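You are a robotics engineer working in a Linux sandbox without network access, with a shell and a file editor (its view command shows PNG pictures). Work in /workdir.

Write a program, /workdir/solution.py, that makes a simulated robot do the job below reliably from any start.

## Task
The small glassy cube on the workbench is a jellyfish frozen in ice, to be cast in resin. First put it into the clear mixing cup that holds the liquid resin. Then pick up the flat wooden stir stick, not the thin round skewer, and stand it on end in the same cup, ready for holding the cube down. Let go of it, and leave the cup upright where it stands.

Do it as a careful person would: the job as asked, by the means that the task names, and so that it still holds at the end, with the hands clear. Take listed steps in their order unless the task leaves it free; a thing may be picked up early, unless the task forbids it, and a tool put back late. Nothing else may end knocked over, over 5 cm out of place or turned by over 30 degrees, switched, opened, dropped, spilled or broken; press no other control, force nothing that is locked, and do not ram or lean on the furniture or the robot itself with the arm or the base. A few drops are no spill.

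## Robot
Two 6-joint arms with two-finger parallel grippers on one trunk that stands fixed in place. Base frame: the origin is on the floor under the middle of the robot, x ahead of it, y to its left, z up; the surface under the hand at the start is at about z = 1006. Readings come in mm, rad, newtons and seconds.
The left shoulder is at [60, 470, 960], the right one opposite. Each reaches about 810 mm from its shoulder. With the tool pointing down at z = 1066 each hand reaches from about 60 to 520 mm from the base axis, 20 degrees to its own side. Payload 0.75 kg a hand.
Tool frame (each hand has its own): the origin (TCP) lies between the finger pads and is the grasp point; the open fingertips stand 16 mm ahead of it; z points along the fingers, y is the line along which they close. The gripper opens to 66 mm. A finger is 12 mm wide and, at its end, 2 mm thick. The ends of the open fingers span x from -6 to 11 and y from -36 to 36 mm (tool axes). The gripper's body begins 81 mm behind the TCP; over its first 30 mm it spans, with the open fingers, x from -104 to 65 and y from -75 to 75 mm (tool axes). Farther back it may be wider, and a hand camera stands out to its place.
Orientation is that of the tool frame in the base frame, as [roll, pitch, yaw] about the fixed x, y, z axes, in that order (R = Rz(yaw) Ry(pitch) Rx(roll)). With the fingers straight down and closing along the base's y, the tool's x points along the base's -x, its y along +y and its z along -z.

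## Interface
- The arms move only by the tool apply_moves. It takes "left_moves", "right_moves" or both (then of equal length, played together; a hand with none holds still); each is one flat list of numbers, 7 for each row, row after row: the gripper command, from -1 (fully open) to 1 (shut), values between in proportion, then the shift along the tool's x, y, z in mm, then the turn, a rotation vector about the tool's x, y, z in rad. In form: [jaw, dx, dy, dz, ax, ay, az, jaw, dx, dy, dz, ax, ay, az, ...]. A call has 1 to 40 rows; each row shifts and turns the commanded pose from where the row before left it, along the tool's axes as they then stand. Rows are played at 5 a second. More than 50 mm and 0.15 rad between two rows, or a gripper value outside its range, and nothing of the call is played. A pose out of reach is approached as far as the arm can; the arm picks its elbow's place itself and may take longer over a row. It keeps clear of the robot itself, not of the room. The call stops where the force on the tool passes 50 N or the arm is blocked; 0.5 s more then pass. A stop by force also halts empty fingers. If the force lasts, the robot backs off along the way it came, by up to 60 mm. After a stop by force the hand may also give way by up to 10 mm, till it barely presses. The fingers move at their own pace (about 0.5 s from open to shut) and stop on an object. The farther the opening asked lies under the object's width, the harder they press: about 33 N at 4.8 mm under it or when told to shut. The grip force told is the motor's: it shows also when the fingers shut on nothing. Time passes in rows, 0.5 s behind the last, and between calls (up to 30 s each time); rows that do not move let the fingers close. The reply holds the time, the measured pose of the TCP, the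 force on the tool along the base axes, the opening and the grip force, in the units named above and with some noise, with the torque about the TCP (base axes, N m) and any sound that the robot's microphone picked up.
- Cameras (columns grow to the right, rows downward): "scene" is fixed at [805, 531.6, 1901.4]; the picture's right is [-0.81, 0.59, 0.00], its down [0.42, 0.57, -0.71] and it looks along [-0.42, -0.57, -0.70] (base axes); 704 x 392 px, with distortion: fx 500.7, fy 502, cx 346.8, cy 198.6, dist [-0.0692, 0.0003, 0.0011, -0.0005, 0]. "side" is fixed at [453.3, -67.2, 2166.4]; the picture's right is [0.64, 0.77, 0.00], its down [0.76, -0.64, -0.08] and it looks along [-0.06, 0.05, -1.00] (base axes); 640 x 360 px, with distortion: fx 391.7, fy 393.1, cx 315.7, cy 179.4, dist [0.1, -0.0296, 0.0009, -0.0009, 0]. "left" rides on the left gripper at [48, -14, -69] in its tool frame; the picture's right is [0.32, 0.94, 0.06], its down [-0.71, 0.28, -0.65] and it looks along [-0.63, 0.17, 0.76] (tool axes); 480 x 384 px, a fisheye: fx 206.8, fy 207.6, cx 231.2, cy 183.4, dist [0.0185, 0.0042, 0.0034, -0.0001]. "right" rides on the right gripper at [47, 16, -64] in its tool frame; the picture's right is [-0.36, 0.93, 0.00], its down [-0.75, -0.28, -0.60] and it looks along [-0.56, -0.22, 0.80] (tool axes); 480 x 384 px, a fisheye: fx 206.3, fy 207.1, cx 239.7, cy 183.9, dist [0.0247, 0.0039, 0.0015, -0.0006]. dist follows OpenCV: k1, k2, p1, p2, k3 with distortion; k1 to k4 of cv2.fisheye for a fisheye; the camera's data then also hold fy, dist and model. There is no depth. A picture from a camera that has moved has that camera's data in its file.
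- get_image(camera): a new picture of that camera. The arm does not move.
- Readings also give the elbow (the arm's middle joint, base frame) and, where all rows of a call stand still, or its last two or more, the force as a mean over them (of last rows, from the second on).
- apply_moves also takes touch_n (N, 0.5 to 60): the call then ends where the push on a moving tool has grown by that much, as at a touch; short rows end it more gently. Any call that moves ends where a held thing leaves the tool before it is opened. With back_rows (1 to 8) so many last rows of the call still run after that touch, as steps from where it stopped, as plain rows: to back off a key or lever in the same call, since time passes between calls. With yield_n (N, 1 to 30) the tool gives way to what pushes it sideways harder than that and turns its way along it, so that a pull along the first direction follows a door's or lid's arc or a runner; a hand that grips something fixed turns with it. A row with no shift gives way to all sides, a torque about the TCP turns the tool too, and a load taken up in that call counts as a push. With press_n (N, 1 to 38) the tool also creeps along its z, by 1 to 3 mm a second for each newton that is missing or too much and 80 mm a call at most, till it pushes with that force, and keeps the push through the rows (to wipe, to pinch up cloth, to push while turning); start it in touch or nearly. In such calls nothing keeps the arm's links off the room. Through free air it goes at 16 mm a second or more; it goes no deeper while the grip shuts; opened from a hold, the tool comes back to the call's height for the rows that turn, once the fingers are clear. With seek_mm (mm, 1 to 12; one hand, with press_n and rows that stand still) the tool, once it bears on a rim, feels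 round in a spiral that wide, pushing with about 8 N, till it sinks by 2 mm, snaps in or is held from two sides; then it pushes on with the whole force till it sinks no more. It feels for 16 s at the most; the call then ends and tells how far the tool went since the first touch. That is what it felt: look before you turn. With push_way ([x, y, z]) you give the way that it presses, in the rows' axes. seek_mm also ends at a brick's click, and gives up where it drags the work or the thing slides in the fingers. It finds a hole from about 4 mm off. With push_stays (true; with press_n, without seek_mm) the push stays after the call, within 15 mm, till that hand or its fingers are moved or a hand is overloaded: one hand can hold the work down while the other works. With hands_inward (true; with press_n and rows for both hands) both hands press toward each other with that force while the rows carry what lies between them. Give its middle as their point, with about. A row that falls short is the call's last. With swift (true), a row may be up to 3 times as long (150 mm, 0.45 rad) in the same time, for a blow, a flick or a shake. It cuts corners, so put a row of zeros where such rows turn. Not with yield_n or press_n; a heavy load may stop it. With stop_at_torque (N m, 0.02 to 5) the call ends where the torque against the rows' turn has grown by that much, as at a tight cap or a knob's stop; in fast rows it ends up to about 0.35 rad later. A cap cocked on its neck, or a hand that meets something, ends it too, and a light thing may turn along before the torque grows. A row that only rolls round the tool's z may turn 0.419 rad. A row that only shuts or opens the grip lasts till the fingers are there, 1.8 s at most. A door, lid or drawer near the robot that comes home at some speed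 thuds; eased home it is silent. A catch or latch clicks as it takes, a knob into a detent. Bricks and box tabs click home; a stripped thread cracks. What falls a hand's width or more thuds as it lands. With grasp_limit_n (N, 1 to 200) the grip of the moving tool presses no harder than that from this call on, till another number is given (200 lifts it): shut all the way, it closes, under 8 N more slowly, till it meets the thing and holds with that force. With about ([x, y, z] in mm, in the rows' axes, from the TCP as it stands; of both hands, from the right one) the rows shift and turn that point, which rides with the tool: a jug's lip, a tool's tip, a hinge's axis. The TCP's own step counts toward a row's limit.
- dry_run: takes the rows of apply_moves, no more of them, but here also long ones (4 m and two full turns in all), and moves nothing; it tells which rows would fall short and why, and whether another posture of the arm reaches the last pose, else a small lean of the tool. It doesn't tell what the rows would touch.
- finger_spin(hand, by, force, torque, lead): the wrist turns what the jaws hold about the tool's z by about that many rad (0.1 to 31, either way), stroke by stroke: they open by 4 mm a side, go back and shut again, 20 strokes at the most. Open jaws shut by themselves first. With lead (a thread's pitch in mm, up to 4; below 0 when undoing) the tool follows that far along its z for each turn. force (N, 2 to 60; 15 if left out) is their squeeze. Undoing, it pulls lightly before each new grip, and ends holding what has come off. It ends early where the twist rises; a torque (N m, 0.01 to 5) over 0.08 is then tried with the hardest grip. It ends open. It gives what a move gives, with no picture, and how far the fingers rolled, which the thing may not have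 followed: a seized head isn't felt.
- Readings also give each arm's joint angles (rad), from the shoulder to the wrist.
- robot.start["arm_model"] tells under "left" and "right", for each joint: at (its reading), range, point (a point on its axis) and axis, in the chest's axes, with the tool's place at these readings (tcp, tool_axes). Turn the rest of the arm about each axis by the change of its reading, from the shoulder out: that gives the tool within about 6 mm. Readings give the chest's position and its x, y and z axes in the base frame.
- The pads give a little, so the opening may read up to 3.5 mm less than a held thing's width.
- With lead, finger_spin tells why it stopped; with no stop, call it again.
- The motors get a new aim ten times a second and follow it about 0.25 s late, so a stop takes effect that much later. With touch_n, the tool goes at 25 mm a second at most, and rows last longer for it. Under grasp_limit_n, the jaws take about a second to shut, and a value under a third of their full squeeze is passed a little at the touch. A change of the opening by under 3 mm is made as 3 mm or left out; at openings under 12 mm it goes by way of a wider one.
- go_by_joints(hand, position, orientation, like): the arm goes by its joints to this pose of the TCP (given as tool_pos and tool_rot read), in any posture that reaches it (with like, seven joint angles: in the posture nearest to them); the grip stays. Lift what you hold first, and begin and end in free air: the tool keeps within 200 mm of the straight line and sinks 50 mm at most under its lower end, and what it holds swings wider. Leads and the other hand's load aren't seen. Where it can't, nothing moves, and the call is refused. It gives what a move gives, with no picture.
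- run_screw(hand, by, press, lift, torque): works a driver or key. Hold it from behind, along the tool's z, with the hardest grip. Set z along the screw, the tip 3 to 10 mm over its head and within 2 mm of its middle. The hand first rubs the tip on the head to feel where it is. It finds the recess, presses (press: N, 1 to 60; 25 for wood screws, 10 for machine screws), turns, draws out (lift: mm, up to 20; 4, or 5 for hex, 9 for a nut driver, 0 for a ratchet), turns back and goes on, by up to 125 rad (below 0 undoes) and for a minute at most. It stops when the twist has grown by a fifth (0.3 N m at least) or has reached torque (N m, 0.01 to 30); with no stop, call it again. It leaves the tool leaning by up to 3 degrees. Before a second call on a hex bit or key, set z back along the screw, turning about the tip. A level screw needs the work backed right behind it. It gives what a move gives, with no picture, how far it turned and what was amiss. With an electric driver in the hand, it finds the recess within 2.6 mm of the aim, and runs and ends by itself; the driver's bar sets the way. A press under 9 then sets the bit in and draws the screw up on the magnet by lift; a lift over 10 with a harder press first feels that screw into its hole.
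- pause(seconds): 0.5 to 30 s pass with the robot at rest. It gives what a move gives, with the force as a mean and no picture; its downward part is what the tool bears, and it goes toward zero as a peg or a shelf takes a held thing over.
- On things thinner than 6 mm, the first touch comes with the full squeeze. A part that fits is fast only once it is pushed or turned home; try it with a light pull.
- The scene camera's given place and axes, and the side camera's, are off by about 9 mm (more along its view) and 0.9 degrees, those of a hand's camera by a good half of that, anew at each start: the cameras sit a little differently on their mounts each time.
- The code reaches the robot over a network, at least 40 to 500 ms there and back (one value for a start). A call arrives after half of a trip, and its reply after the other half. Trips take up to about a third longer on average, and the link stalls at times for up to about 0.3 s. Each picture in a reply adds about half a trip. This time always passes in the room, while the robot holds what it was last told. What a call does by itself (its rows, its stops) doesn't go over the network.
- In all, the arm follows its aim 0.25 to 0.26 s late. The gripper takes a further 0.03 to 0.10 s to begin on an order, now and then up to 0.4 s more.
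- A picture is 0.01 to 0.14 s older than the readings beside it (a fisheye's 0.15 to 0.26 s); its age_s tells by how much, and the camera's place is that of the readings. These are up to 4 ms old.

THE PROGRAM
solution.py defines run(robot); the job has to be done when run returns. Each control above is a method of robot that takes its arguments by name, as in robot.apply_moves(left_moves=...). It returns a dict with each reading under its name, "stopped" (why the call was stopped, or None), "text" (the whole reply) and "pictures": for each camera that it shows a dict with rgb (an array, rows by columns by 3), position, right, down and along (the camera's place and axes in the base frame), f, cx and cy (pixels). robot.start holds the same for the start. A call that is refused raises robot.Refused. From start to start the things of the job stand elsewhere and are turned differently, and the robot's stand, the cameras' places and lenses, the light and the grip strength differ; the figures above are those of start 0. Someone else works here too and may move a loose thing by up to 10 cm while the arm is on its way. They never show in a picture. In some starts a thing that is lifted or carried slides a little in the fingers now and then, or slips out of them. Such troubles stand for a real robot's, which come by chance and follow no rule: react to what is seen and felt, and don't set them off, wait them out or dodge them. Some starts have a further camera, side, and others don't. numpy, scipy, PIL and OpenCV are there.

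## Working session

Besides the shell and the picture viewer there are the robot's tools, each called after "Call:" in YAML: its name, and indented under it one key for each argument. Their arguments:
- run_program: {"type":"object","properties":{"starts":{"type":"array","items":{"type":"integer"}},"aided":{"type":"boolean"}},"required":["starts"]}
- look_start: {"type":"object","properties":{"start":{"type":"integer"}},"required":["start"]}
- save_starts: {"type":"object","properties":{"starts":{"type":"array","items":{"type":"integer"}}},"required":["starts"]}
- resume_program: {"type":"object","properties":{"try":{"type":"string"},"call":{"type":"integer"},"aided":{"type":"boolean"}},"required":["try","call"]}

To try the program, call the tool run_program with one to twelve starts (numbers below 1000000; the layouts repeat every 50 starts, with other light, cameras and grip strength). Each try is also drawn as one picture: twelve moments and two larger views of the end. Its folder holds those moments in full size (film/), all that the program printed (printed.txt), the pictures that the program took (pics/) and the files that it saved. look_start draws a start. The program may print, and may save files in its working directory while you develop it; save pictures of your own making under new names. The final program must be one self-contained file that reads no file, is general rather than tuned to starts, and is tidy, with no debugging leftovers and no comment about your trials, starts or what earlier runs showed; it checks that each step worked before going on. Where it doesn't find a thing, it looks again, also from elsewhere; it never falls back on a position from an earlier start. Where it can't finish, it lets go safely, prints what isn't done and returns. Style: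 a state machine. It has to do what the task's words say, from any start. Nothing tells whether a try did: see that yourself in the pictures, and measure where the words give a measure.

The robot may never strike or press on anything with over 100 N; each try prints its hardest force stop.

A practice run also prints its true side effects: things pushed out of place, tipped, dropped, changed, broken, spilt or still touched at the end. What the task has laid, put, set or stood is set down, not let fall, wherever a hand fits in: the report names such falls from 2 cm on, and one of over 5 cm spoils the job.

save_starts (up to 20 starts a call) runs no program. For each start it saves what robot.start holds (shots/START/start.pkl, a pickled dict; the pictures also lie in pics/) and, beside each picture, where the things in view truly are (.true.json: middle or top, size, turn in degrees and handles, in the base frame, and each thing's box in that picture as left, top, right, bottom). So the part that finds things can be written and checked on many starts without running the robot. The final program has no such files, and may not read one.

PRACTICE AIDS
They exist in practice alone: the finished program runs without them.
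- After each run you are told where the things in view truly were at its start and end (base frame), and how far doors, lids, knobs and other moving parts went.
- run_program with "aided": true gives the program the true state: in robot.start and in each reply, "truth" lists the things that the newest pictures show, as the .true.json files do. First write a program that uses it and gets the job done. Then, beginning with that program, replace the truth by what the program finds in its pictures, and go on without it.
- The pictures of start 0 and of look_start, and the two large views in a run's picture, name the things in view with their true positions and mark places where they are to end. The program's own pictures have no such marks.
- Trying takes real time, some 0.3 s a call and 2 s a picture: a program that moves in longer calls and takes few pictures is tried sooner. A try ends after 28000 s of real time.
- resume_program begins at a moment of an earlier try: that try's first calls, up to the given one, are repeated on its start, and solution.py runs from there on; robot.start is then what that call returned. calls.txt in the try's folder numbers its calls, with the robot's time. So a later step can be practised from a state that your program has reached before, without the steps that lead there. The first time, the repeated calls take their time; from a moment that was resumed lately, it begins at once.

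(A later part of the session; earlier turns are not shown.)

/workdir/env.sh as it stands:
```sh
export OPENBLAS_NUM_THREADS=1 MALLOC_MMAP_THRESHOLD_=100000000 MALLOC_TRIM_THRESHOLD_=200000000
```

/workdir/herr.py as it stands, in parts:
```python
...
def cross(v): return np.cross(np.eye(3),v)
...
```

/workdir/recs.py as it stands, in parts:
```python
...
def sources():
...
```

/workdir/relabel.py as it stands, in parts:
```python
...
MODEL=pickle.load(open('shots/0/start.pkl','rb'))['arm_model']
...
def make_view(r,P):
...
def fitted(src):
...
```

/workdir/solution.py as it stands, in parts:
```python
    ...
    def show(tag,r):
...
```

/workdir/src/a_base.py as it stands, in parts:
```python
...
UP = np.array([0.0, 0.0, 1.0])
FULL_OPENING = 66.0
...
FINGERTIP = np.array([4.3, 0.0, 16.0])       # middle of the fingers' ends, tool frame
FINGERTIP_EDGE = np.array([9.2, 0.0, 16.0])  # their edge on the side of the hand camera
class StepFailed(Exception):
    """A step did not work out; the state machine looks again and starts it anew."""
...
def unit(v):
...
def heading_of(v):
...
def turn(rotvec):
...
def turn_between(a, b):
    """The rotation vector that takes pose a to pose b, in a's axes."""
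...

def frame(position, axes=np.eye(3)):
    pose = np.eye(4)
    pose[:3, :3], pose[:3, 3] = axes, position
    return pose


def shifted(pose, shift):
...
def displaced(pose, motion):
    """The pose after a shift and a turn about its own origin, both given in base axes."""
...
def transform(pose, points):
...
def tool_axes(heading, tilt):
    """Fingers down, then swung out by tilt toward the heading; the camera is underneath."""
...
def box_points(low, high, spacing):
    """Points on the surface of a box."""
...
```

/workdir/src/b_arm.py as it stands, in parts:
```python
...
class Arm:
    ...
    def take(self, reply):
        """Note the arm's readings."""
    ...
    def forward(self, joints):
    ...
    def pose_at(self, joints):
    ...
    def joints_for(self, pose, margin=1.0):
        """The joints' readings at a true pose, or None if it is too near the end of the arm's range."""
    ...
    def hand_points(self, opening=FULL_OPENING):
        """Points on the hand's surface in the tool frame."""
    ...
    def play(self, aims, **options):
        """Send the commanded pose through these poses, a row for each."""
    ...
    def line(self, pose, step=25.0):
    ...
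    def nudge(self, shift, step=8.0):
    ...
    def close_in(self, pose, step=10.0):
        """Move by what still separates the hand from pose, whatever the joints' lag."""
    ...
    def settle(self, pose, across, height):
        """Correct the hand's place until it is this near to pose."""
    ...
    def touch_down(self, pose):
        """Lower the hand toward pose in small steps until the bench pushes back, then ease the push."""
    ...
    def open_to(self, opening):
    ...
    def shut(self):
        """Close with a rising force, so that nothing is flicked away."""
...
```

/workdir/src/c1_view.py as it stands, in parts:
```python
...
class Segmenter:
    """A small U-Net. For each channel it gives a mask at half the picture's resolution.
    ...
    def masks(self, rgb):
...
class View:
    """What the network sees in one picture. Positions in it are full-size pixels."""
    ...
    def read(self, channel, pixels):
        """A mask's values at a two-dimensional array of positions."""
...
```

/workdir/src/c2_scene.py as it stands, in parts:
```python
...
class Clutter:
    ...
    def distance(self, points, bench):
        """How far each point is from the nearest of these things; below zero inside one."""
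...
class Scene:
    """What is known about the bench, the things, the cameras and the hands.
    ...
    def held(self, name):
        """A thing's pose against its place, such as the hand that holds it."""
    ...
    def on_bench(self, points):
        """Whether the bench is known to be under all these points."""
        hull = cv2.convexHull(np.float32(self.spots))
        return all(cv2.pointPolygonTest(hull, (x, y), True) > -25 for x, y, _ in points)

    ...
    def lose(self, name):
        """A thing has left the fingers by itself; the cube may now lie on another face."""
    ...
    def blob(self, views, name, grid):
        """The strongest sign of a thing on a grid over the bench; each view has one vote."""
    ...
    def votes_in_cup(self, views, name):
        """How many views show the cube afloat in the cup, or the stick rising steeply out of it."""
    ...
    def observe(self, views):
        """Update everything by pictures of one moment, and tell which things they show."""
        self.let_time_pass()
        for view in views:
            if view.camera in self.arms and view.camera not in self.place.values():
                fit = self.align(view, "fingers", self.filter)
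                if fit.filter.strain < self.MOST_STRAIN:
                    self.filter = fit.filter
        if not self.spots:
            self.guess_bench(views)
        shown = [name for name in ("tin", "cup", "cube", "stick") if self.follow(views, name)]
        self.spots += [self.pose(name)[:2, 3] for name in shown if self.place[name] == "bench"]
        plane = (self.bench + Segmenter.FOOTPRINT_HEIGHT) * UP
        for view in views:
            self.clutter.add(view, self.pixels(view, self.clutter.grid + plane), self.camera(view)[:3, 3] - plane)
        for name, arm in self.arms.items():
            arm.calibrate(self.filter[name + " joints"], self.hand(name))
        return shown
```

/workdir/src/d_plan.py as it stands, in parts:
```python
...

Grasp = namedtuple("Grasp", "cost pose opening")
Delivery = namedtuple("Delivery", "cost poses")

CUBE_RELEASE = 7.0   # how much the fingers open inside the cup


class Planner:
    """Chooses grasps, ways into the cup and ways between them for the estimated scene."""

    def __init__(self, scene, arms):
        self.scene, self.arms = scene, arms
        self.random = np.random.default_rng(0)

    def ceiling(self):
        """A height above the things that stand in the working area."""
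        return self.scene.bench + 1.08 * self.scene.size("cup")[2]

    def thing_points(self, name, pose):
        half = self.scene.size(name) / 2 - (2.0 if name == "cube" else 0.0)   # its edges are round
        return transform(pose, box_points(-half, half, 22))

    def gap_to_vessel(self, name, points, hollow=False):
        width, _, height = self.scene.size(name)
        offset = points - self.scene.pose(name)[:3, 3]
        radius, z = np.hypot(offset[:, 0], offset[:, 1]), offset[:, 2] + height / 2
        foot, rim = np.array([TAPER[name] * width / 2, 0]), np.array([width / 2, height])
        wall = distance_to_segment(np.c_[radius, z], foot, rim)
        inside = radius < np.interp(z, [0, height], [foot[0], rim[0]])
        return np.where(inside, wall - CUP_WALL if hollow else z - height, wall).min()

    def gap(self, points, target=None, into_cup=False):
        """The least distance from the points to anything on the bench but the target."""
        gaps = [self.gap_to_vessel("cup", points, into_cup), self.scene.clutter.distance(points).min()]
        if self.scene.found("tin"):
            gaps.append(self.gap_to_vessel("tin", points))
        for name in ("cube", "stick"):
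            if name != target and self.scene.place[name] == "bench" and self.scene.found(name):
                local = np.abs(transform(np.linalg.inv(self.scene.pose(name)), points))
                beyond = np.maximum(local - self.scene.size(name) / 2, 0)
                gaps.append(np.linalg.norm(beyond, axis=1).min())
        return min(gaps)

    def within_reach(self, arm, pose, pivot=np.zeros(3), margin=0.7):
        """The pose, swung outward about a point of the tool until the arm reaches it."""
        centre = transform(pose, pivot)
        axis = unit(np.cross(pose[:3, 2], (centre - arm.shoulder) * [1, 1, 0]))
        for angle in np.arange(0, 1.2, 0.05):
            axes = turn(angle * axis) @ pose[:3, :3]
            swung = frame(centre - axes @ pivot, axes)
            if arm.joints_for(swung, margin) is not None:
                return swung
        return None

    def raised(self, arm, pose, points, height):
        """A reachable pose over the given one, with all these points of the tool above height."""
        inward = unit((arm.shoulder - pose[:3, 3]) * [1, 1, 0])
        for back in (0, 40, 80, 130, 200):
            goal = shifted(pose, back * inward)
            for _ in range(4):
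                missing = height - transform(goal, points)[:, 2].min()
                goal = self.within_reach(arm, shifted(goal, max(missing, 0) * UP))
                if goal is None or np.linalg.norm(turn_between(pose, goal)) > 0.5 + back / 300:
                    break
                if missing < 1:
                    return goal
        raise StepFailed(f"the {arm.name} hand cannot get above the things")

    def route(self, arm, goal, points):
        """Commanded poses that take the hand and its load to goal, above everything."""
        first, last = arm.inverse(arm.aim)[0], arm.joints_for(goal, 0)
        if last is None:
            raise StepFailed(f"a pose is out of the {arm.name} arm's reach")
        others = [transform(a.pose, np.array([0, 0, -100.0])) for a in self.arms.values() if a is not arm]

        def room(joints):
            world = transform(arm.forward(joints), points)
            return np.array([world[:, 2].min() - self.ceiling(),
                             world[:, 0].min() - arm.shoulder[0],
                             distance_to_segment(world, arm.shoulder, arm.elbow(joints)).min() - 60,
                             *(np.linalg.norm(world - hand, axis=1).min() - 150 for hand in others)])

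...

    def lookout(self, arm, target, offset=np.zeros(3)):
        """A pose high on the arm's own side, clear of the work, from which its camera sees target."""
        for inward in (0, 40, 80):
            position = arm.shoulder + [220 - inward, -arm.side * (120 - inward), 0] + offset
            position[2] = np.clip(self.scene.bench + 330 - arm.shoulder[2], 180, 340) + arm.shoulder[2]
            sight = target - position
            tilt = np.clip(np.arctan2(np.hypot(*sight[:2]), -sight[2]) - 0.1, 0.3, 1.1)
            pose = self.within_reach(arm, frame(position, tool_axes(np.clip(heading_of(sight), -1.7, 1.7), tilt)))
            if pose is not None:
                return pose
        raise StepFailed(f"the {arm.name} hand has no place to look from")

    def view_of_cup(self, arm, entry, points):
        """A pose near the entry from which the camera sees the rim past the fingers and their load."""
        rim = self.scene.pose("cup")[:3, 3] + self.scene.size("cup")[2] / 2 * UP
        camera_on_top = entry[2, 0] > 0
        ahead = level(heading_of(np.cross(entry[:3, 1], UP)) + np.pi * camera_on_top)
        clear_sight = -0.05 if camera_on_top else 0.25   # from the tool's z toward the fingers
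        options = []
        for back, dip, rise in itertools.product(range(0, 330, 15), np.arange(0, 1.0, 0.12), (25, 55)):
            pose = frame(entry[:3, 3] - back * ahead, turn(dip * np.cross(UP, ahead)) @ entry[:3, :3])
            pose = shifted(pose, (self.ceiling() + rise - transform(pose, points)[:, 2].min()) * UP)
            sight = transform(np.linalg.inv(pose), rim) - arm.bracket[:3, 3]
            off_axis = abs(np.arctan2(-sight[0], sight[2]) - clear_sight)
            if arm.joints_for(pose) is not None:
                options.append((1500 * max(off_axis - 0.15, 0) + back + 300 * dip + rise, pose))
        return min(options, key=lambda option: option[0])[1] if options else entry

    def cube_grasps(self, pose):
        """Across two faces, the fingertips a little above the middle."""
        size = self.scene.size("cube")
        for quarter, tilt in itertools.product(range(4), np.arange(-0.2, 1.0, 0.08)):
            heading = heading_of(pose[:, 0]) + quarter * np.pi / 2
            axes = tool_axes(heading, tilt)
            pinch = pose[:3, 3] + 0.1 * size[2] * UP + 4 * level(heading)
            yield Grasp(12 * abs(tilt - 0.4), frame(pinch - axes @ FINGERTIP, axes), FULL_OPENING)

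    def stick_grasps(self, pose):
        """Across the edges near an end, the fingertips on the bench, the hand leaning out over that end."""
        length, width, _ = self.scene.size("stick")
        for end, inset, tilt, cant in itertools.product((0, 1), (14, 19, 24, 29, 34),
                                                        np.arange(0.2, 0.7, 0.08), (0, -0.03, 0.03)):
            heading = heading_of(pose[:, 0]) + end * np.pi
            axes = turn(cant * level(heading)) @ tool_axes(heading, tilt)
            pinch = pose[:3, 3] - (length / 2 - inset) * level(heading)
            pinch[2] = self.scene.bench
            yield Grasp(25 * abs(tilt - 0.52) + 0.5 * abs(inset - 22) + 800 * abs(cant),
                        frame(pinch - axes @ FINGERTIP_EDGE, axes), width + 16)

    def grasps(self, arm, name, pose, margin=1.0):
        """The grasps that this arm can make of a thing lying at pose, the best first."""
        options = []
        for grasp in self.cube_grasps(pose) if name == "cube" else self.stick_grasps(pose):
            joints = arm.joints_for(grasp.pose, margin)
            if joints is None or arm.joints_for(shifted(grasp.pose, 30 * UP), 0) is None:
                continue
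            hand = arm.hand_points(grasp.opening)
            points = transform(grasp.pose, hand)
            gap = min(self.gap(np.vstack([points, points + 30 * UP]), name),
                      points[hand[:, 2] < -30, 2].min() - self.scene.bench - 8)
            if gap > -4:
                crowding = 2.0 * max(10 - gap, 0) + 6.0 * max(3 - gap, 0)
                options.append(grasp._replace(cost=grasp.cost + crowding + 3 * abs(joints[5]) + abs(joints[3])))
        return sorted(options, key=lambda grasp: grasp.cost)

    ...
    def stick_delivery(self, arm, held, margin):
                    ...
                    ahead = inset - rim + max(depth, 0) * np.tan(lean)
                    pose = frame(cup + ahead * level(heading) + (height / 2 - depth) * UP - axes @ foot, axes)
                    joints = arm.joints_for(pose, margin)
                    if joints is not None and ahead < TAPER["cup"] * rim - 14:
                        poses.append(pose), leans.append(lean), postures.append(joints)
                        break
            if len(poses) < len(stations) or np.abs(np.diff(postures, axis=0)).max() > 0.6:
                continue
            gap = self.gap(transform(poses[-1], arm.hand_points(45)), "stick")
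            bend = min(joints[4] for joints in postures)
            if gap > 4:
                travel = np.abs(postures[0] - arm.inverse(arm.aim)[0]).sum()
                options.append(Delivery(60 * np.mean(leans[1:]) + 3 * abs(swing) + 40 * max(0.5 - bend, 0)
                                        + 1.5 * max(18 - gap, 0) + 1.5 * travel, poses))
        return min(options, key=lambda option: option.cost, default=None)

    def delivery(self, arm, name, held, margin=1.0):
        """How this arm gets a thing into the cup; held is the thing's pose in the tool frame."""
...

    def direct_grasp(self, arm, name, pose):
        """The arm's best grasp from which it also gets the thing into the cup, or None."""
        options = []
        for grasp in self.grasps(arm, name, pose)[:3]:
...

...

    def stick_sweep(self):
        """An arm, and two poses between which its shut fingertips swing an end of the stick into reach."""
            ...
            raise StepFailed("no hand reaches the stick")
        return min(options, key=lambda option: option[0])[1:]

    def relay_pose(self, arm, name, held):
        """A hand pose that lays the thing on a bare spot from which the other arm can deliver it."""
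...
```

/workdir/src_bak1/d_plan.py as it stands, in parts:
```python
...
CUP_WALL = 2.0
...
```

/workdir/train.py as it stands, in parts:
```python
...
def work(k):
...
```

```bash
cd /workdir && . ./env.sh; python - <<'E'
p='src/d_plan.py';s=open(p).read()
def rep(a,b):
    global s
    assert s.count(a)==1,(a,s.count(a));s=s.replace(a,b)
def between(a,b,new):
    global s
    i=s.index(a);j=s.index(b,i) if b else len(s);s=s[:i]+new+s[j:]
rep('"cost pose opening")','"cost arm pose opening")')
between('    def ceiling(self)','    def thing_points','''    def ceiling(self):
        """A height above the things in the working area, where the stick may be standing."""
        standing = self.scene.place["stick"] in ("cup", None)
        return self.scene.bench + (self.scene.size("stick")[0] if standing else 1.08 * self.scene.size("cup")[2])

''')
rep("wall - CUP_WALL if hollow else z - height, wall)","wall - CUP_WALL if hollow else -wall, wall)")
between('        gaps = [self.gap_to_vessel("cup"','    def within_reach','''        gaps = [self.scene.clutter.distance(points, self.scene.bench).min()]
        for name, place in self.scene.place.items():
            if place != "bench" or name == target:
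                continue
            if name in TAPER:
                gaps.append(self.gap_to_vessel(name, points, hollow=into_cup and name == "cup"))
            else:
                local = np.abs(transform(np.linalg.inv(self.scene.pose(name)), points))
                gaps.append(np.linalg.norm(np.maximum(local - self.scene.size(name) / 2, 0), axis=1).min())
        return min(gaps)

''')
rep('''    def raised(self, arm, pose, points, height):
        """A reachable pose over the given one, with all these points of the tool above height."""''','''    def raised(self, arm, pose, points):
        """A reachable pose over the given one, with all these points of the tool above the things."""''')
rep("missing = height - transform","missing = self.ceiling() + 25 - transform")
rep('''    def route(self''','''    def step_up(self, arm, points):
        """Poses for the next stage of a lift: a sidestep away from what is near, and the rise."""
        pose = arm.pose
        in_cup = self.scene.place["cup"] and np.hypot(*(pose - self.scene.pose("cup"))[:2, 3]) < 45

        def gap_on_way(low, high, parts):
            swept = [transform(low + part * (high - low), points) for part in parts]
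            return self.gap(np.vstack(swept), into_cup=in_cup)

        top = self.raised(arm, pose, points)
        if gap_on_way(pose, top, np.linspace(0.05, 1, 10)) > 12:
            return pose, top
        lowest = transform(pose, points)[:, 2].min() - self.scene.bench
        wanted = np.interp(lowest, [0, 40], [6, 16])
        across = unit(pose[:3, 1] * [1, 1, 0])
        steps = sorted((np.linalg.norm([0.4 * ahead, side, 60 * angle]), ahead, side, angle)
                       for ahead in range(-60, 61, 15) for side in range(-15, 16, 5)
                       for angle in np.arange(-3, 4) * 0.04)
        least, best = np.inf, (pose, top)
        for effort, ahead, side, angle in itertools.takewhile(lambda step: step[0] < least, steps):
            aside = displaced(pose, np.r_[ahead * np.cross(across, UP) + side * across, angle * UP])
            above = self.within_reach(arm, shifted(aside, 45 * UP), margin=0.2)
            if above is not None and arm.joints_for(aside, -0.1) is not None:
                cost = effort + 5 * max(wanted - gap_on_way(aside, above, (0.15, 0.6, 1)), 0)
                if cost < least:
                    least, best = cost, (aside, above)
        return best

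    def route(self''')
rep("world = transform(arm.forward(joints), points)","world = transform(arm.pose_at(joints), points)")
between('    def lookout(self','    def view_of_cup','''    def lookout(self, arm):
        """A pose high on the arm's own side, clear of the work, from which its camera sees the work."""
        target = np.array([arm.shoulder[0] + 450, 0, self.scene.bench])
        if self.scene.place["cup"]:
            target = self.scene.pose("cup")[:3, 3] + [-40, 60 * arm.side, 0]
        for inward in (0, 40, 80):
            height = np.clip(self.scene.bench + 330 - arm.shoulder[2], 180, 340)
            position = arm.shoulder + [220 - inward, -arm.side * (120 - inward), height]
            sight = target - position
            tilt = np.clip(np.arctan2(np.hypot(*sight[:2]), -sight[2]) - 0.1, 0.3, 1.1)
            axes = tool_axes(np.clip(heading_of(sight), -1.7, 1.7), tilt)
            pose = self.within_reach(arm, frame(position, axes))
            if pose is not None:
                return pose
        raise StepFailed(f"the {arm.name} hand has no place to look from")

    def viewpoint(self, arm, spot):
        """A pose from which the hand's camera looks steeply down on a spot."""
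        axes = tool_axes(heading_of(spot - arm.shoulder), 0.25)
        position = spot - axes @ (arm.bracket[:3, 3] + [-50, 0, 260])
        return self.raised(arm, frame(position, axes), arm.hand_points())

''')
rep("def cube_grasps(self, pose)","def cube_grasps(self, arm, pose)")
rep("Grasp(12 * abs(tilt - 0.4), frame","Grasp(12 * abs(tilt - 0.4), arm, frame")
rep("def stick_grasps(self, pose)","def stick_grasps(self, arm, pose)")
rep('''800 * abs(cant),
                        frame(pinch - axes @ FINGERTIP_EDGE, axes), width + 16)''','''800 * abs(cant),
                        arm, frame(pinch - axes @ FINGERTIP_EDGE, axes), width + 13)''')
rep('''for grasp in self.cube_grasps(pose) if name == "cube" else self.stick_grasps(pose):''','''for grasp in (self.cube_grasps if name == "cube" else self.stick_grasps)(arm, pose):''')
rep('''def grasps(self, arm, name, pose, margin=1.0):
        """The grasps that this arm can make of a thing lying at pose, the best first."""''','''def grasps(self, arm, name, pose, margin=1.0, like=None):
        """The arm's grasps of a thing lying at pose, the best first; one like an earlier choice is favoured."""''')
rep('''                options.append(grasp._replace(cost=grasp.cost + crowding + 3 * abs(joints[5]) + abs(joints[3])))
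''','''                change = min(8 * separation(like.pose, grasp.pose), 30) if like else 0
                twist = 3 * abs(joints[5]) + abs(joints[3])
                options.append(grasp._replace(cost=grasp.cost + crowding + change + twist))
'''.replace("8 * separation","0.3 * separation"))
between('    def direct_grasp','    def stick_sweep','''    def direct_grasp(self, name, pose, margin=1.0, like=None):
        """The best grasp from which the same arm also gets the thing into the cup, or None."""
        options = []
        for arm in self.arms.values():
            for grasp in self.grasps(arm, name, pose, margin, like)[:3]:
                delivery = self.delivery(arm, name, np.linalg.solve(grasp.pose, pose), margin)
                if delivery:
                    options.append(grasp._replace(cost=grasp.cost + delivery.cost))
        return cheapest(options)

    def choose_grasp(self, name, like=None):
        """A direct grasp of a thing; failing that, any that lets it be passed on; or None."""
        pose = self.scene.pose(name)
        margins = (0.6, 0.0) if like else (1.0, 0.3)
        for margin in margins:
            if grasp := self.direct_grasp(name, pose, margin, like):
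                return grasp
        for margin in margins:
            if options := [g for arm in self.arms.values() for g in self.grasps(arm, name, pose, margin, like)]:
                return cheapest(options)
        return None

''')
rep('''        return min(options, key=lambda option: option.cost, default=None)

    def delivery''','''        return cheapest(options)

    def delivery''')
rep('''

class Planner:''','''

def cheapest(options):
    """Of tuples that begin with a cost, the one with the least; None if there are none."""
    return min(options, key=lambda option: option[0], default=None)


class Planner:''')
rep("return min(options, key=lambda option: option[0])[1] if options else entry","return cheapest(options)[1] if options else entry")
rep("return min(options, key=lambda option: option[0])[1:]","return cheapest(options)[1:]")
between('    def relay_pose',None,'''    def resting_pose(self, arm, name, held):
        """A hand pose that lays the thing on a bare spot, if possible one from which it can be delivered."""
        middle = np.mean([a.shoulder for a in self.arms.values()], axis=0)
        facing = heading_of(np.cross(np.linalg.inv(held)[:3, 1], UP))   # of the hand, in the thing's frame
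        size = self.scene.size(name)
        half = size * [0.5, 0.5, 0] + [15, 15, 0]
        options = []
        for x, y, swing in itertools.product(range(200, 560, 25), range(-350, 351, 25), (0, 0.35, 0.7)):
            spot = np.array([middle[0] + x, middle[1] + y, self.scene.bench + size[2] / 2])
            pose = frame(spot, turn((heading_of(spot - arm.shoulder) - arm.side * swing - facing) * UP))
            hand, footprint = pose @ np.linalg.inv(held), transform(pose, box_points(-half, half, 20))
            if arm.joints_for(hand) is None or not self.scene.on_bench(footprint):
                continue
            gap = self.gap(np.vstack([transform(hand, arm.hand_points()), footprint]), name)
            if gap > 8:
                farthest = max(np.linalg.norm(spot - a.shoulder) for a in self.arms.values())
                options.append((farthest + 3 * max(40 - gap, 0), pose, hand))
        options.sort(key=lambda option: option[0])
        for _, pose, hand in options[:15]:
            if self.direct_grasp(name, pose):
                return hand
        return options[0][2] if options else None


''')
open(p,'w').write(s)
p='src/a_base.py';s=open(p).read()
rep('''def frame(position''','''def separation(a, b):
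    """How far apart two poses are; a turn counts by the way it moves a point 100 mm off."""
    return np.linalg.norm((a - b)[:3, 3]) + 100 * np.linalg.norm(turn_between(a, b))


def frame(position''')
open(p,'w').write(s)
p='src/c2_scene.py';s=open(p).read()
rep('''        self.spots += [self.pose(name)[:2, 3] for name in shown if self.place[name] == "bench"]
''','''        for name in shown:
            if self.place[name] == "bench":
                self.spots.extend(transform(self.pose(name), SHAPES[name] * self.size(name))[:, :2])
''')
rep("(x, y), True) > -25","(x, y), True) > -15")
open(p,'w').write(s)
E
cat > src/e_job.py <<'E'
# ---------------------------------------------------------------- the state machine

class State(enum.Enum):
    SURVEY = enum.auto()
    SEARCH = enum.auto()
    CHOOSE = enum.auto()
    SWEEP = enum.auto()
    APPROACH = enum.auto()
    GRIP = enum.auto()
    LIFT = enum.auto()
    CARRY = enum.auto()
    INSERT = enum.auto()
    VERIFY = enum.auto()
    SET_DOWN = enum.auto()
    RECOVER = enum.auto()
    WITHDRAW = enum.auto()
    END = enum.auto()


class Job:
    """For each state, the method of its name does one step, checks it and returns the next state."""

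    GOALS = {"cube": "put the cube into the cup", "stick": "stand the stir stick in the cup"}
    HOVER_HEIGHTS = {"cube": (85, 42), "stick": (75, 28)}
    GRIP_TOLERANCES = {"cube": (5.0, 0.15), "stick": (2.2, 0.045)}   # sideways and askew
    MOST_PLANS = 14
    MOST_FAILURES = 8

    def __init__(self, robot):
        self.robot = robot
        self.arms = {name: Arm(robot, name) for name in ("left", "right")}
        self.cameras = list(robot.start["pictures"])
        self.segmenter = Segmenter()
        self.scene = Scene(self.arms, self.cameras)
        self.planner = Planner(self.scene, self.arms)
        self.to_do = list(self.GOALS)
        self.arm = self.arms["right"]   # the one at work
        self.grasp = self.delivery = None
        self.plans = self.failures = 0

    def run(self):
        state = State.SURVEY
        while state is not State.END:
            try:
                state = getattr(self, state.name.lower())()
            except (StepFailed, self.robot.Refused) as trouble:
                print(f"{state.name} failed: {trouble}")
                self.failures += 1
                state = State.RECOVER if self.failures < 2 * self.MOST_FAILURES else State.END
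        for name, goal in self.GOALS.items():
            print("Not done:" if name in self.to_do else "Done:", goal)

    # ---- sensing

    @property
    def thing(self):
        return self.to_do[0]

    def rest(self):
        reply = self.robot.pause(seconds=0.5)
        for arm in self.arms.values():
            arm.take(reply)

    def look(self, cameras):
        """Take pictures and tell which things they show. The working hand's camera has the last word."""
        self.rest()
        cameras = sorted(cameras, key=lambda name: (name in self.arms, name == self.arm.name))
        pictures = {name: self.robot.get_image(camera=name)["pictures"][name] for name in cameras}
        return self.scene.observe([View(name, picture, self.segmenter.masks(picture["rgb"]))
                                   for name, picture in pictures.items()])

    def look_at(self, name):
        """Look at a thing from the working hand; if it doesn't show there, with all cameras."""
        shown = name in self.look([self.arm.name]) or name in self.look(self.cameras)
        if not shown or self.scene.place[name] != "bench" or not self.scene.place["cup"]:
            raise StepFailed(f"the {name} or the cup is no longer where it was")

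    def all_found(self):
        return self.scene.place["cup"] and self.scene.place[self.thing]

    def load(self, arm):
        return next((name for name, place in self.scene.place.items() if place == arm.name), None)

    def holding(self):
        """Whether the shut fingers stand about as far apart as their load is wide."""
        name = self.load(self.arm)
        return name and 0.65 < self.arm.opening / self.scene.size(name)[1] < 1.35

    def check_hold(self):
        if not self.holding():
            raise StepFailed(f"the {self.thing} is not in the fingers")

    # ---- moving about

    def points(self, arm):
        """Points on the hand and on its load, in the tool frame."""
        name, hand = self.load(arm), arm.hand_points(arm.opening)
        return np.vstack([hand, self.planner.thing_points(name, self.scene.held(name))]) if name else hand

    def rise(self, arm):
        """Lift the hand and its load above everything."""
        for _ in range(8):
            if transform(arm.pose, self.points(arm))[:, 2].min() > self.planner.ceiling() - 3:
                break
            aside, above = self.planner.step_up(arm, self.points(arm))
            arm.settle(aside, 2.5, 8)
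            arm.close_in(above, 16)

    def travel(self, arm, goal):
        self.rise(arm)
        arm.play(self.planner.route(arm, goal, self.points(arm)))

    def hover(self, pose, height):
        above = self.planner.within_reach(self.arm, shifted(pose, height * UP), FINGERTIP, margin=0)
        if above is None:
            raise StepFailed(f"the way down is out of the {self.arm.name} arm's reach")
        self.arm.line(above)
        self.arm.settle(above, height / 20, height / 4)

    def park(self, arm):
        lookout = self.planner.lookout(arm)
        if separation(arm.pose, lookout) > 35:
            self.travel(arm, lookout)

    def engage(self, arm):
        """Let this arm work while the other one keeps clear and watches."""
        self.park(next(other for other in self.arms.values() if other is not arm))
        self.arm = arm

    def go_above(self, pose):
        self.travel(self.arm, self.planner.raised(self.arm, pose, self.points(self.arm)))

    def inspect(self, spot):
        self.engage(min(self.arms.values(), key=lambda arm: np.linalg.norm(spot - arm.shoulder)))
        self.travel(self.arm, self.planner.viewpoint(self.arm, spot))
        self.look(self.cameras)

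    def refine_grasp(self):
        """Look and plan the grasp again. Tells whether the hand can go on from where it is."""
        self.look_at(self.thing)
        old, new = self.grasp, self.planner.choose_grasp(self.thing, like=self.grasp)
        self.grasp = new
        return new and new.arm is old.arm and separation(new.pose, old.pose) < 45

    def plan_delivery(self):
        plans = (self.planner.delivery(self.arm, self.thing, self.scene.held(self.thing), margin)
                 for margin in (0.8, 0.4, 0.0))
        self.delivery = next(filter(None, plans), None)
        return self.delivery

    # ---- the states

    def survey(self):
        """Look at the bench from both sides."""
        self.withdraw()
        self.look(self.cameras)
        return State.CHOOSE if self.all_found() else State.SEARCH

    def search(self):
        """Look closely into the cup and over the bench, part by part."""
        spots = [self.scene.pose("cup")[:3, 3]] if self.scene.place["cup"] else []
        spots += [np.array([arm.shoulder[0] + ahead, arm.shoulder[1] - arm.side * inward, self.scene.bench])
                  for arm in self.arms.values() for ahead, inward in ((300, 380), (480, 330), (550, 0), (300, 0))]
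        for spot in spots:
            self.inspect(spot)
            if self.all_found():
                return State.CHOOSE
        print(f"The {self.thing if self.scene.place['cup'] else 'cup'} is nowhere to be seen.")
        return State.WITHDRAW

    def choose(self):
        """Tick off what is seen to be in the cup, and choose a hand and a grasp for the next thing."""
        while self.to_do and self.scene.place[self.thing] == "cup":
            self.to_do.pop(0)
        self.plans += 1
        if not self.to_do or self.plans > self.MOST_PLANS or self.failures >= self.MOST_FAILURES:
            return State.WITHDRAW
        if not self.all_found():
            return State.SURVEY
        self.grasp = self.planner.choose_grasp(self.thing)
        if not self.grasp:
            self.inspect(self.scene.pose(self.thing)[:3, 3])
            self.look_at(self.thing)
            self.grasp = self.planner.choose_grasp(self.thing)
        if not self.grasp and self.thing == "cube":
            raise StepFailed("no hand reaches the cube")
        return State.APPROACH if self.grasp else State.SWEEP

    def sweep(self):
        """Swing an end of the stick into reach with the fingertips."""
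        arm, first, last = self.planner.stick_sweep()
        planned, stroke = self.scene.pose("stick"), (last - first)[:3, 3]
        self.engage(arm)
        arm.open_to(7)
        self.go_above(first)
        for height in (30, 0):
            self.look_at("stick")
            if separation(planned, self.scene.pose("stick")) > 20:
                return State.CHOOSE
            start = self.scene.pose("stick") @ np.linalg.solve(planned, first)
            if height:
                self.hover(start, height)
        arm.touch_down(start)
        arm.nudge(stroke, 5)
        arm.nudge(40 * UP - 0.2 * stroke)
        self.rise(arm)
        self.look_at("stick")
        return State.CHOOSE

    def approach(self):
        """Come down over the thing in stages, correcting the grasp by a look at each."""
        self.engage(self.grasp.arm)
        self.go_above(self.grasp.pose)
        self.arm.open_to(self.grasp.opening)
        for height in self.HOVER_HEIGHTS[self.thing]:
            if not self.refine_grasp():
                return State.CHOOSE
            self.hover(self.grasp.pose, height)
        return State.GRIP if self.refine_grasp() else State.CHOOSE

    def grip(self):
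        """Put the fingers round the thing, see that it lies squarely between them, and shut them."""
        arm, (sideways, askew) = self.arm, self.GRIP_TOLERANCES[self.thing]
        for _ in range(3):
            arm.settle(shifted(self.grasp.pose, self.HOVER_HEIGHTS[self.thing][-1] * UP), sideways / 2, 14)
            if self.thing == "cube":
                arm.settle(self.grasp.pose, 2, 3)
            else:
                arm.touch_down(self.grasp.pose)
            if not self.refine_grasp():
                return State.CHOOSE
            miss = np.linalg.solve(self.grasp.pose, arm.pose)
            skew = np.cross(self.grasp.pose[:3, 1], arm.pose[:3, 1])[2]
            if abs(transform(miss, FINGERTIP)[1]) < sideways and abs(skew) < askew:
                break
        self.scene.grip(self.thing, arm)
        arm.shut()
        self.check_hold()
        return State.LIFT

    def lift(self):
        self.rise(self.arm)
        self.check_hold()
        self.look(self.cameras)
        return State.CARRY if self.scene.place["cup"] and self.plan_delivery() else State.SET_DOWN

    def carry(self):
        """Bring the thing over the cup, looking on the way and there, as either may have shifted."""
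        arm = self.arm
        self.travel(arm, self.planner.view_of_cup(arm, self.delivery.poses[0], self.points(arm)))
        for attempt in range(4):
            self.check_hold()
            if "cup" not in self.look(self.cameras):
                raise StepFailed("the cup does not show")
            if not self.plan_delivery():
                return State.SET_DOWN
            entry = self.delivery.poses[0]
            if attempt and separation(arm.pose, entry) < 25:
                break
            self.travel(arm, entry)
            arm.settle(entry, 3, 6)
        return State.INSERT

    def insert(self):
        """Lower the thing into the cup, let go of it and back out."""
        arm, (entry, *stations) = self.arm, self.delivery.poses
        arm.settle(entry, 1.5, 6)
        for pose in stations:
            self.check_hold()
            arm.close_in(pose, 8)
        self.check_hold()
        self.scene.place[self.thing] = "cup"
        if self.thing == "cube":
            arm.open_to(arm.opening + CUBE_RELEASE + 1)
            arm.line(entry, 10)
        else:
            arm.open_to(STICK_RELEASE)
            arm.nudge(30 * UP - 45 * arm.pose[:3, 2], 10)
        return State.VERIFY

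    def verify(self):
        """With the hand out of the way, find the thing anew, be it in the cup or elsewhere."""
        self.rise(self.arm)
        self.arm.open_to(FULL_OPENING)
        if self.thing == "stick":
            self.park(self.arm)
        self.scene.place[self.thing] = None
        self.look(self.cameras)
        return State.CHOOSE if self.scene.place[self.thing] == "cup" else State.SURVEY

    def set_down(self):
        """Lay the thing on the bench: for the other hand, for a better grasp, or to give up."""
        arm, name = self.arm, self.thing
        pose = self.planner.resting_pose(arm, name, self.scene.held(name))
        if pose is None:
            pose = self.grasp.pose
        self.go_above(pose)
        self.hover(pose, 30)
        arm.touch_down(pose)
        arm.open_to(self.grasp.opening)
        self.scene.place[name] = None
        return State.SURVEY

    def recover(self):
        """After a failed step, go on with the load if it is still held; else free the hand and look anew."""
        self.rest()
        if self.holding():
            return State.LIFT if self.failures < self.MOST_FAILURES else State.SET_DOWN
        if name := self.load(self.arm):
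            self.scene.lose(name)
            self.arm.open_to(self.arm.opening + 12)
        if self.to_do and self.scene.place[self.thing] == "cup":
            return State.VERIFY
        return State.SURVEY if self.to_do and self.failures < self.MOST_FAILURES else State.WITHDRAW

    def withdraw(self):
        """Take both hands clear of the work."""
        self.park(self.arm)
        self.engage(self.arm)
        return State.END


def run(robot):
    Job(robot).run()
E
python - <<'E'
p='src/d_plan.py';s=open(p).read()
s=s.replace('''CUBE_RELEASE = 7.0   # how much the fingers open inside the cup
''','''CUBE_RELEASE = 7.0     # by how much the fingers open inside the cup
STICK_RELEASE = 45.0   # how wide they open to let the stick go
''').replace("arm.hand_points(45)","arm.hand_points(STICK_RELEASE)")
open(p,'w').write(s)
E
cat > src/t_log.py <<'E'


# ================= development wrapper (not in the final build)
import pickle,sys,time,traceback
LOG=[];np.set_printoptions(precision=1,suppress=True,linewidth=200)
class Rec:
    def __init__(s,robot):
        s.r=robot;s.start=dict(robot.start);s.Refused=robot.Refused;s.last=robot.start;s.tag='start';s.n=0
        for c,p in robot.start['pictures'].items(): s.note(c,p,robot.start.get('truth'))
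        if np.random.default_rng().random()<OPT.get('noside',0): s.start['pictures']={c:p for c,p in s.start['pictures'].items() if c!='side'}
    def note(s,c,p,truth):
        p=dict(p);p['jpg']=cv2.imencode('.jpg',p.pop('rgb'),[cv2.IMWRITE_JPEG_QUALITY,98,cv2.IMWRITE_JPEG_SAMPLING_FACTOR,cv2.IMWRITE_JPEG_SAMPLING_FACTOR_444])[1]
        LOG.append(dict(cam=c,tag=s.tag,call=s.n,pic=p,truth=truth,read={k:v for k,v in s.last.items() if k not in('pictures','truth','text','arm_model')}))
    def __getattr__(s,n):
        def f(**k):
            s.n+=1;r=getattr(s.r,n)(**k)
            if 't' in r: s.last=r
            if n=='get_image': s.note(k['camera'],r['pictures'][k['camera']],r.get('truth'))
            extra=[l for l in r['text'].split('\n') if not l.startswith(('left_','right_','t:','chest','taken','stops so')) and 'joints allow' not in l]
            if extra: print('  >',s.n,extra)
            return r
        return f
TRUE={'cube':'jellyfish ice cube','cup':'mixing cup','stick':'stir stick','tin':'stick tin'}
def wrap(cls,name,after):
    f=getattr(cls,name)
    def g(s,*a,**k): r=f(s,*a,**k);after(s,r,*a,**k);return r
    setattr(cls,name,g)
VERD=[]
wrap(Scene,'track',lambda s,r,v,n:VERD.append((n,v.camera,r)))
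wrap(Scene,'votes_in_cup',lambda s,r,v,n:print('    in cup',n,round(float(r),2),'bench',round(float(s.blob(v,n,s.clutter.grid).votes),2)))
def looked(j,shown,cams):
    S=j.scene;T={t['name']:t for l in LOG[-len(cams):] for t in l['truth'] or []};o=[]
    for n in TRUE:
        v=''.join({'seen':'s','moved':'M','missing':'X','unclear':'.'}[r] for m,c,r in VERD if m==n);o.append(f'{n}:{v}')
        if S.place[n] not in(None,'cup') and n in shown and TRUE[n] in T: o[-1]+=str(S.pose(n)[:3,3]-T[TRUE[n]]['centre'])
        if S.place[n] in j.arms: h=S.held(n);o[-1]+=f' held{h[:3,3]} pitch {np.degrees(np.arctan(h[2,0]/h[0,0])) if n=="stick" else np.degrees(np.arctan(h[0,2]/h[2,2])):.0f}'
    print('    look',j.robot.n,len(LOG)-1,' '.join(o));VERD.clear()
    LOG[-1]['est']=dict(bench=S.bench,place=dict(S.place),pose={n:S.pose(n) for n in TRUE if S.place[n] not in(None,'cup')},size={n:S.size(n) for n in TRUE},hand={a:S.hand(a) for a in j.arms},cam={c:S.filter[c+' camera'] for c in j.cameras},room={k:np.packbits(v<0) for k,v in S.clutter.room.items()})
wrap(Job,'look',looked)
deg=lambda T:round(float(np.degrees(np.arccos(-T[2,2]))))
wrap(Planner,'choose_grasp',lambda s,g,n,like=None:print('    grasp',g and(g.arm.name,round(g.cost),'tilt',deg(g.pose),g.pose[:3,3],'changed',like and round(separation(like.pose,g.pose),1).item(),'tip',transform(np.linalg.solve(g.pose,g.arm.pose),FINGERTIP)-FINGERTIP,'skew',round(57*float(np.cross(g.pose[:3,1],g.arm.pose[:3,1])[2]),1))))
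wrap(Planner,'step_up',lambda s,r,a,p:separation(r[0],a.pose)>1 and print('    sidestep',(r[0]-a.pose)[:3,3],57*a.pose[:3,:3]@turn_between(a.pose,r[0]),'gap',round(s.gap(transform(shifted(a.pose,6*UP),p)),1),round(s.gap(transform(shifted(r[0],6*UP),p)),1)))
wrap(Job,'plan_delivery',lambda s,d:print('    delivery',d and(round(d.cost),[deg(p) for p in d.poses],'off',round(separation(s.arm.pose,d.poses[0])))))
wrap(Arm,'touch_down',lambda s,r,p:print('    touched',(s.pose-p)[:3,3],round(s.support,1)))
wrap(Arm,'shut',lambda s,r:print('    shut',s.opening,round(s.support,1)))
def staged(name):
    f=getattr(Job,name)
    def g(j): j.robot.tag=name;print(name.upper(),j.robot.n,'t',j.robot.last['t'],'cpu',round(time.process_time(),1));return f(j)
    setattr(Job,name,g)
for _s in State:
    if _s is not State.END: staged(_s.name.lower())
def run(robot):
    out=sys.stdout;sys.stdout=open('out.txt','w')
    try: Job(Rec(robot)).run()
    except Exception: print('CRASH',traceback.format_exc())
    finally:
        pickle.dump(LOG,open('log.pkl','wb'));sys.stdout.close();sys.stdout=out
        print(''.join(l for l in open('out.txt') if any(k in l for k in('failed','CRASH','one:','Error','nowhere'))),end='')
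E
cat > build.py <<'E'
"""python build.py NET [dev [OPT-dict]] -> solution.py"""
import sys,pickle,zlib,base64,textwrap,numpy as np
def weights(net):
    P=pickle.load(open(net,'rb'));b=b''
    for W,B in zip(P[::2],P[1::2]):
        s=np.maximum(abs(W).max(0),1e-9)/127;b+=s.astype('<f4').tobytes()+B.astype('<f4').tobytes()+np.round(W/s).astype('i1').tobytes()
    return base64.b64encode(zlib.compress(b,9)).decode()
if __name__=='__main__':
    s=''.join(open(f'src/{f}.py').read() for f in['a_base','b_arm','c0_shapes','c1_view','c2_scene','d_plan','e_job']);w=weights(sys.argv[1])
    s+='\n\n# The network, layer by layer: each output\'s scale and bias (float32), then the kernel (int8).\nWEIGHTS = """\n'+'\n'.join(w[i:i+112] for i in range(0,len(w),112))+'\n"""\n'
    if 'dev' in sys.argv: s+='OPT='+(sys.argv[3] if len(sys.argv)>3 else '{}')+open('src/t_log.py').read()
    open('solution.py','w').write(s);compile(s,'solution.py','exec');print(len(s))
E
python build.py nets/r2.pkl dev; tail -1 train2.log
```

```text
333461
7200 827 IoU [72.8 69.6 73.  68.8 70.4 72.5 60.7 28.2] sq [25.8 22.2 87.3 48.1 37.4 72.4 43.1 40.8]
```

```bash
cd /workdir && . ./env.sh; tail -1 train2.log; cat > replay.py <<'E'
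"""python replay.py NET [noside] [v] [src...]: run Scene over logged pictures; compare with the truth-based fits."""
from relabel import *
def replay(src):
    R=fitted(src);arms={};out=[];text=[]
    for r in R:
        if r['cam'] in r['hands'] and r['cam'] not in arms: a=arms[r['cam']]=Arm(NS(start=dict(r['read'],arm_model=MODEL,pictures={r['cam']:r['pic']})),r['cam']);a.take(R[0]['read'])
    R=[r for r in R if r['tag']!='start' and not('noside' in sys.argv and r['cam']=='side')]
    verd=[];votes=[]
    class T(Scene):
        def track(s,v,n): r=Scene.track(s,v,n);verd.append((n,v.camera,r));return r
    S=T(arms,{r['cam'] for r in R})
    for _,G in itertools.groupby(R,lambda r:r['read']['t']):
        G=list(G);own=G[0]['cam'];G.sort(key=lambda r:(r['cam'] in arms,r['cam']==own));V=[make_view(r,P) for r in G];r=G[-1];t0=time.process_time()
        for n in('cube','stick'):
            p=r['things'][n]['place']
            if p in arms and S.place[n]=='bench': S.grip(n,arms[p])
            elif p not in arms and S.place[n] in arms: S.place[n]='cup' if p=='cup' else None
        for a in arms.values(): a.take(r['read'])
        verd.clear();shown=S.observe(V);o=dict(src=src,i=r['i'],tag=r['tag'],cam=r['cam'],cams=[g['cam'] for g in G],cpu=time.process_time()-t0,bench=S.bench-r['bench'],things={},hand=r['hands'][own]['pose'] if own in arms else None);line=f"{r['i']} {r['tag']} {''.join(g['cam'][:2] for g in G)} b{o['bench']:.1f}"
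        for n,t in r['things'].items():
            v=''.join({'seen':'s','moved':'M','missing':'X','unclear':'.'}[x] for m,c,x in verd if m==n);d=o['things'][n]=dict(v=v,true=t['place'],place=S.place[n],pose=t['pose']);line+=f' | {n}:{v}'
            if S.place[n] not in(None,'cup'):
                A,B=S.pose(n),t['pose'];d['abs']=(A-B)[:3,3];d['size']=S.size(n)-t['size']
                if own in arms: A=r['hands'][own]['pose']@inv(S.hand(own))@A
                per={'cube':np.pi/2,'stick':np.pi}.get(n,1e-9);d['rel']=np.r_[(A-B)[:3,3],57*((heading_of(A[:,0])-heading_of(B[:,0])+per/2)%per-per/2)]
                if n=='stick': e=102*np.sign(B[:3,0]@(B-r['hands'][own]['pose'])[:3,3]) if own in arms else 0;dv=e*(A[:3,0]*np.sign(A[:3,0]@B[:3,0])-B[:3,0]);d['far']=d['rel'][:3]+dv;d['near']=(d['rel'][:3]-.8*dv)@B[:3,:3]
                line+=f" {d['rel'].round(1)}"
            elif t['place']=='cup' and S.place['cup']: d['votes']=(S.votes_in_cup(V,n),S.blob(V,n,S.clutter.grid).votes);line+=f" cup{np.round(d['votes'],1)}"
            else: line+=' none'
        out.append(o);text.append(line)
        if r['tag'] in('survey','low'): o['room']={k:v.astype('f2') for k,v in S.clutter.room.items()};o['grid']=S.clutter.grid[0,0]
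    if 'v' in sys.argv: print(src,*text,sep='\n')
    return out
if __name__=='__main__':
    P=pickle.load(open(sys.argv[1],'rb'))
    with Pool(2) as p: O=p.map(replay,[a for a in sys.argv[2:] if '/' in a] or [s for s in sources() if s[0]=='r'],1)
    pickle.dump(O,open('replay.pkl','wb'))
E
cp nets/r2.pkl nets/tmp.pkl; time python replay.py nets/tmp.pkl v runs/011_start0 | sed 's/  */ /g'
```

```text
8400 955 IoU [79.1 71.9 79.8 73.3 72.4 73.8 65.7 34.5] sq [18.9 21.3 63.2 54.4 28.4 80.8 35.5 35.3]
real	0m12.222s
user	0m9.704s
sys	0m0.149s
```

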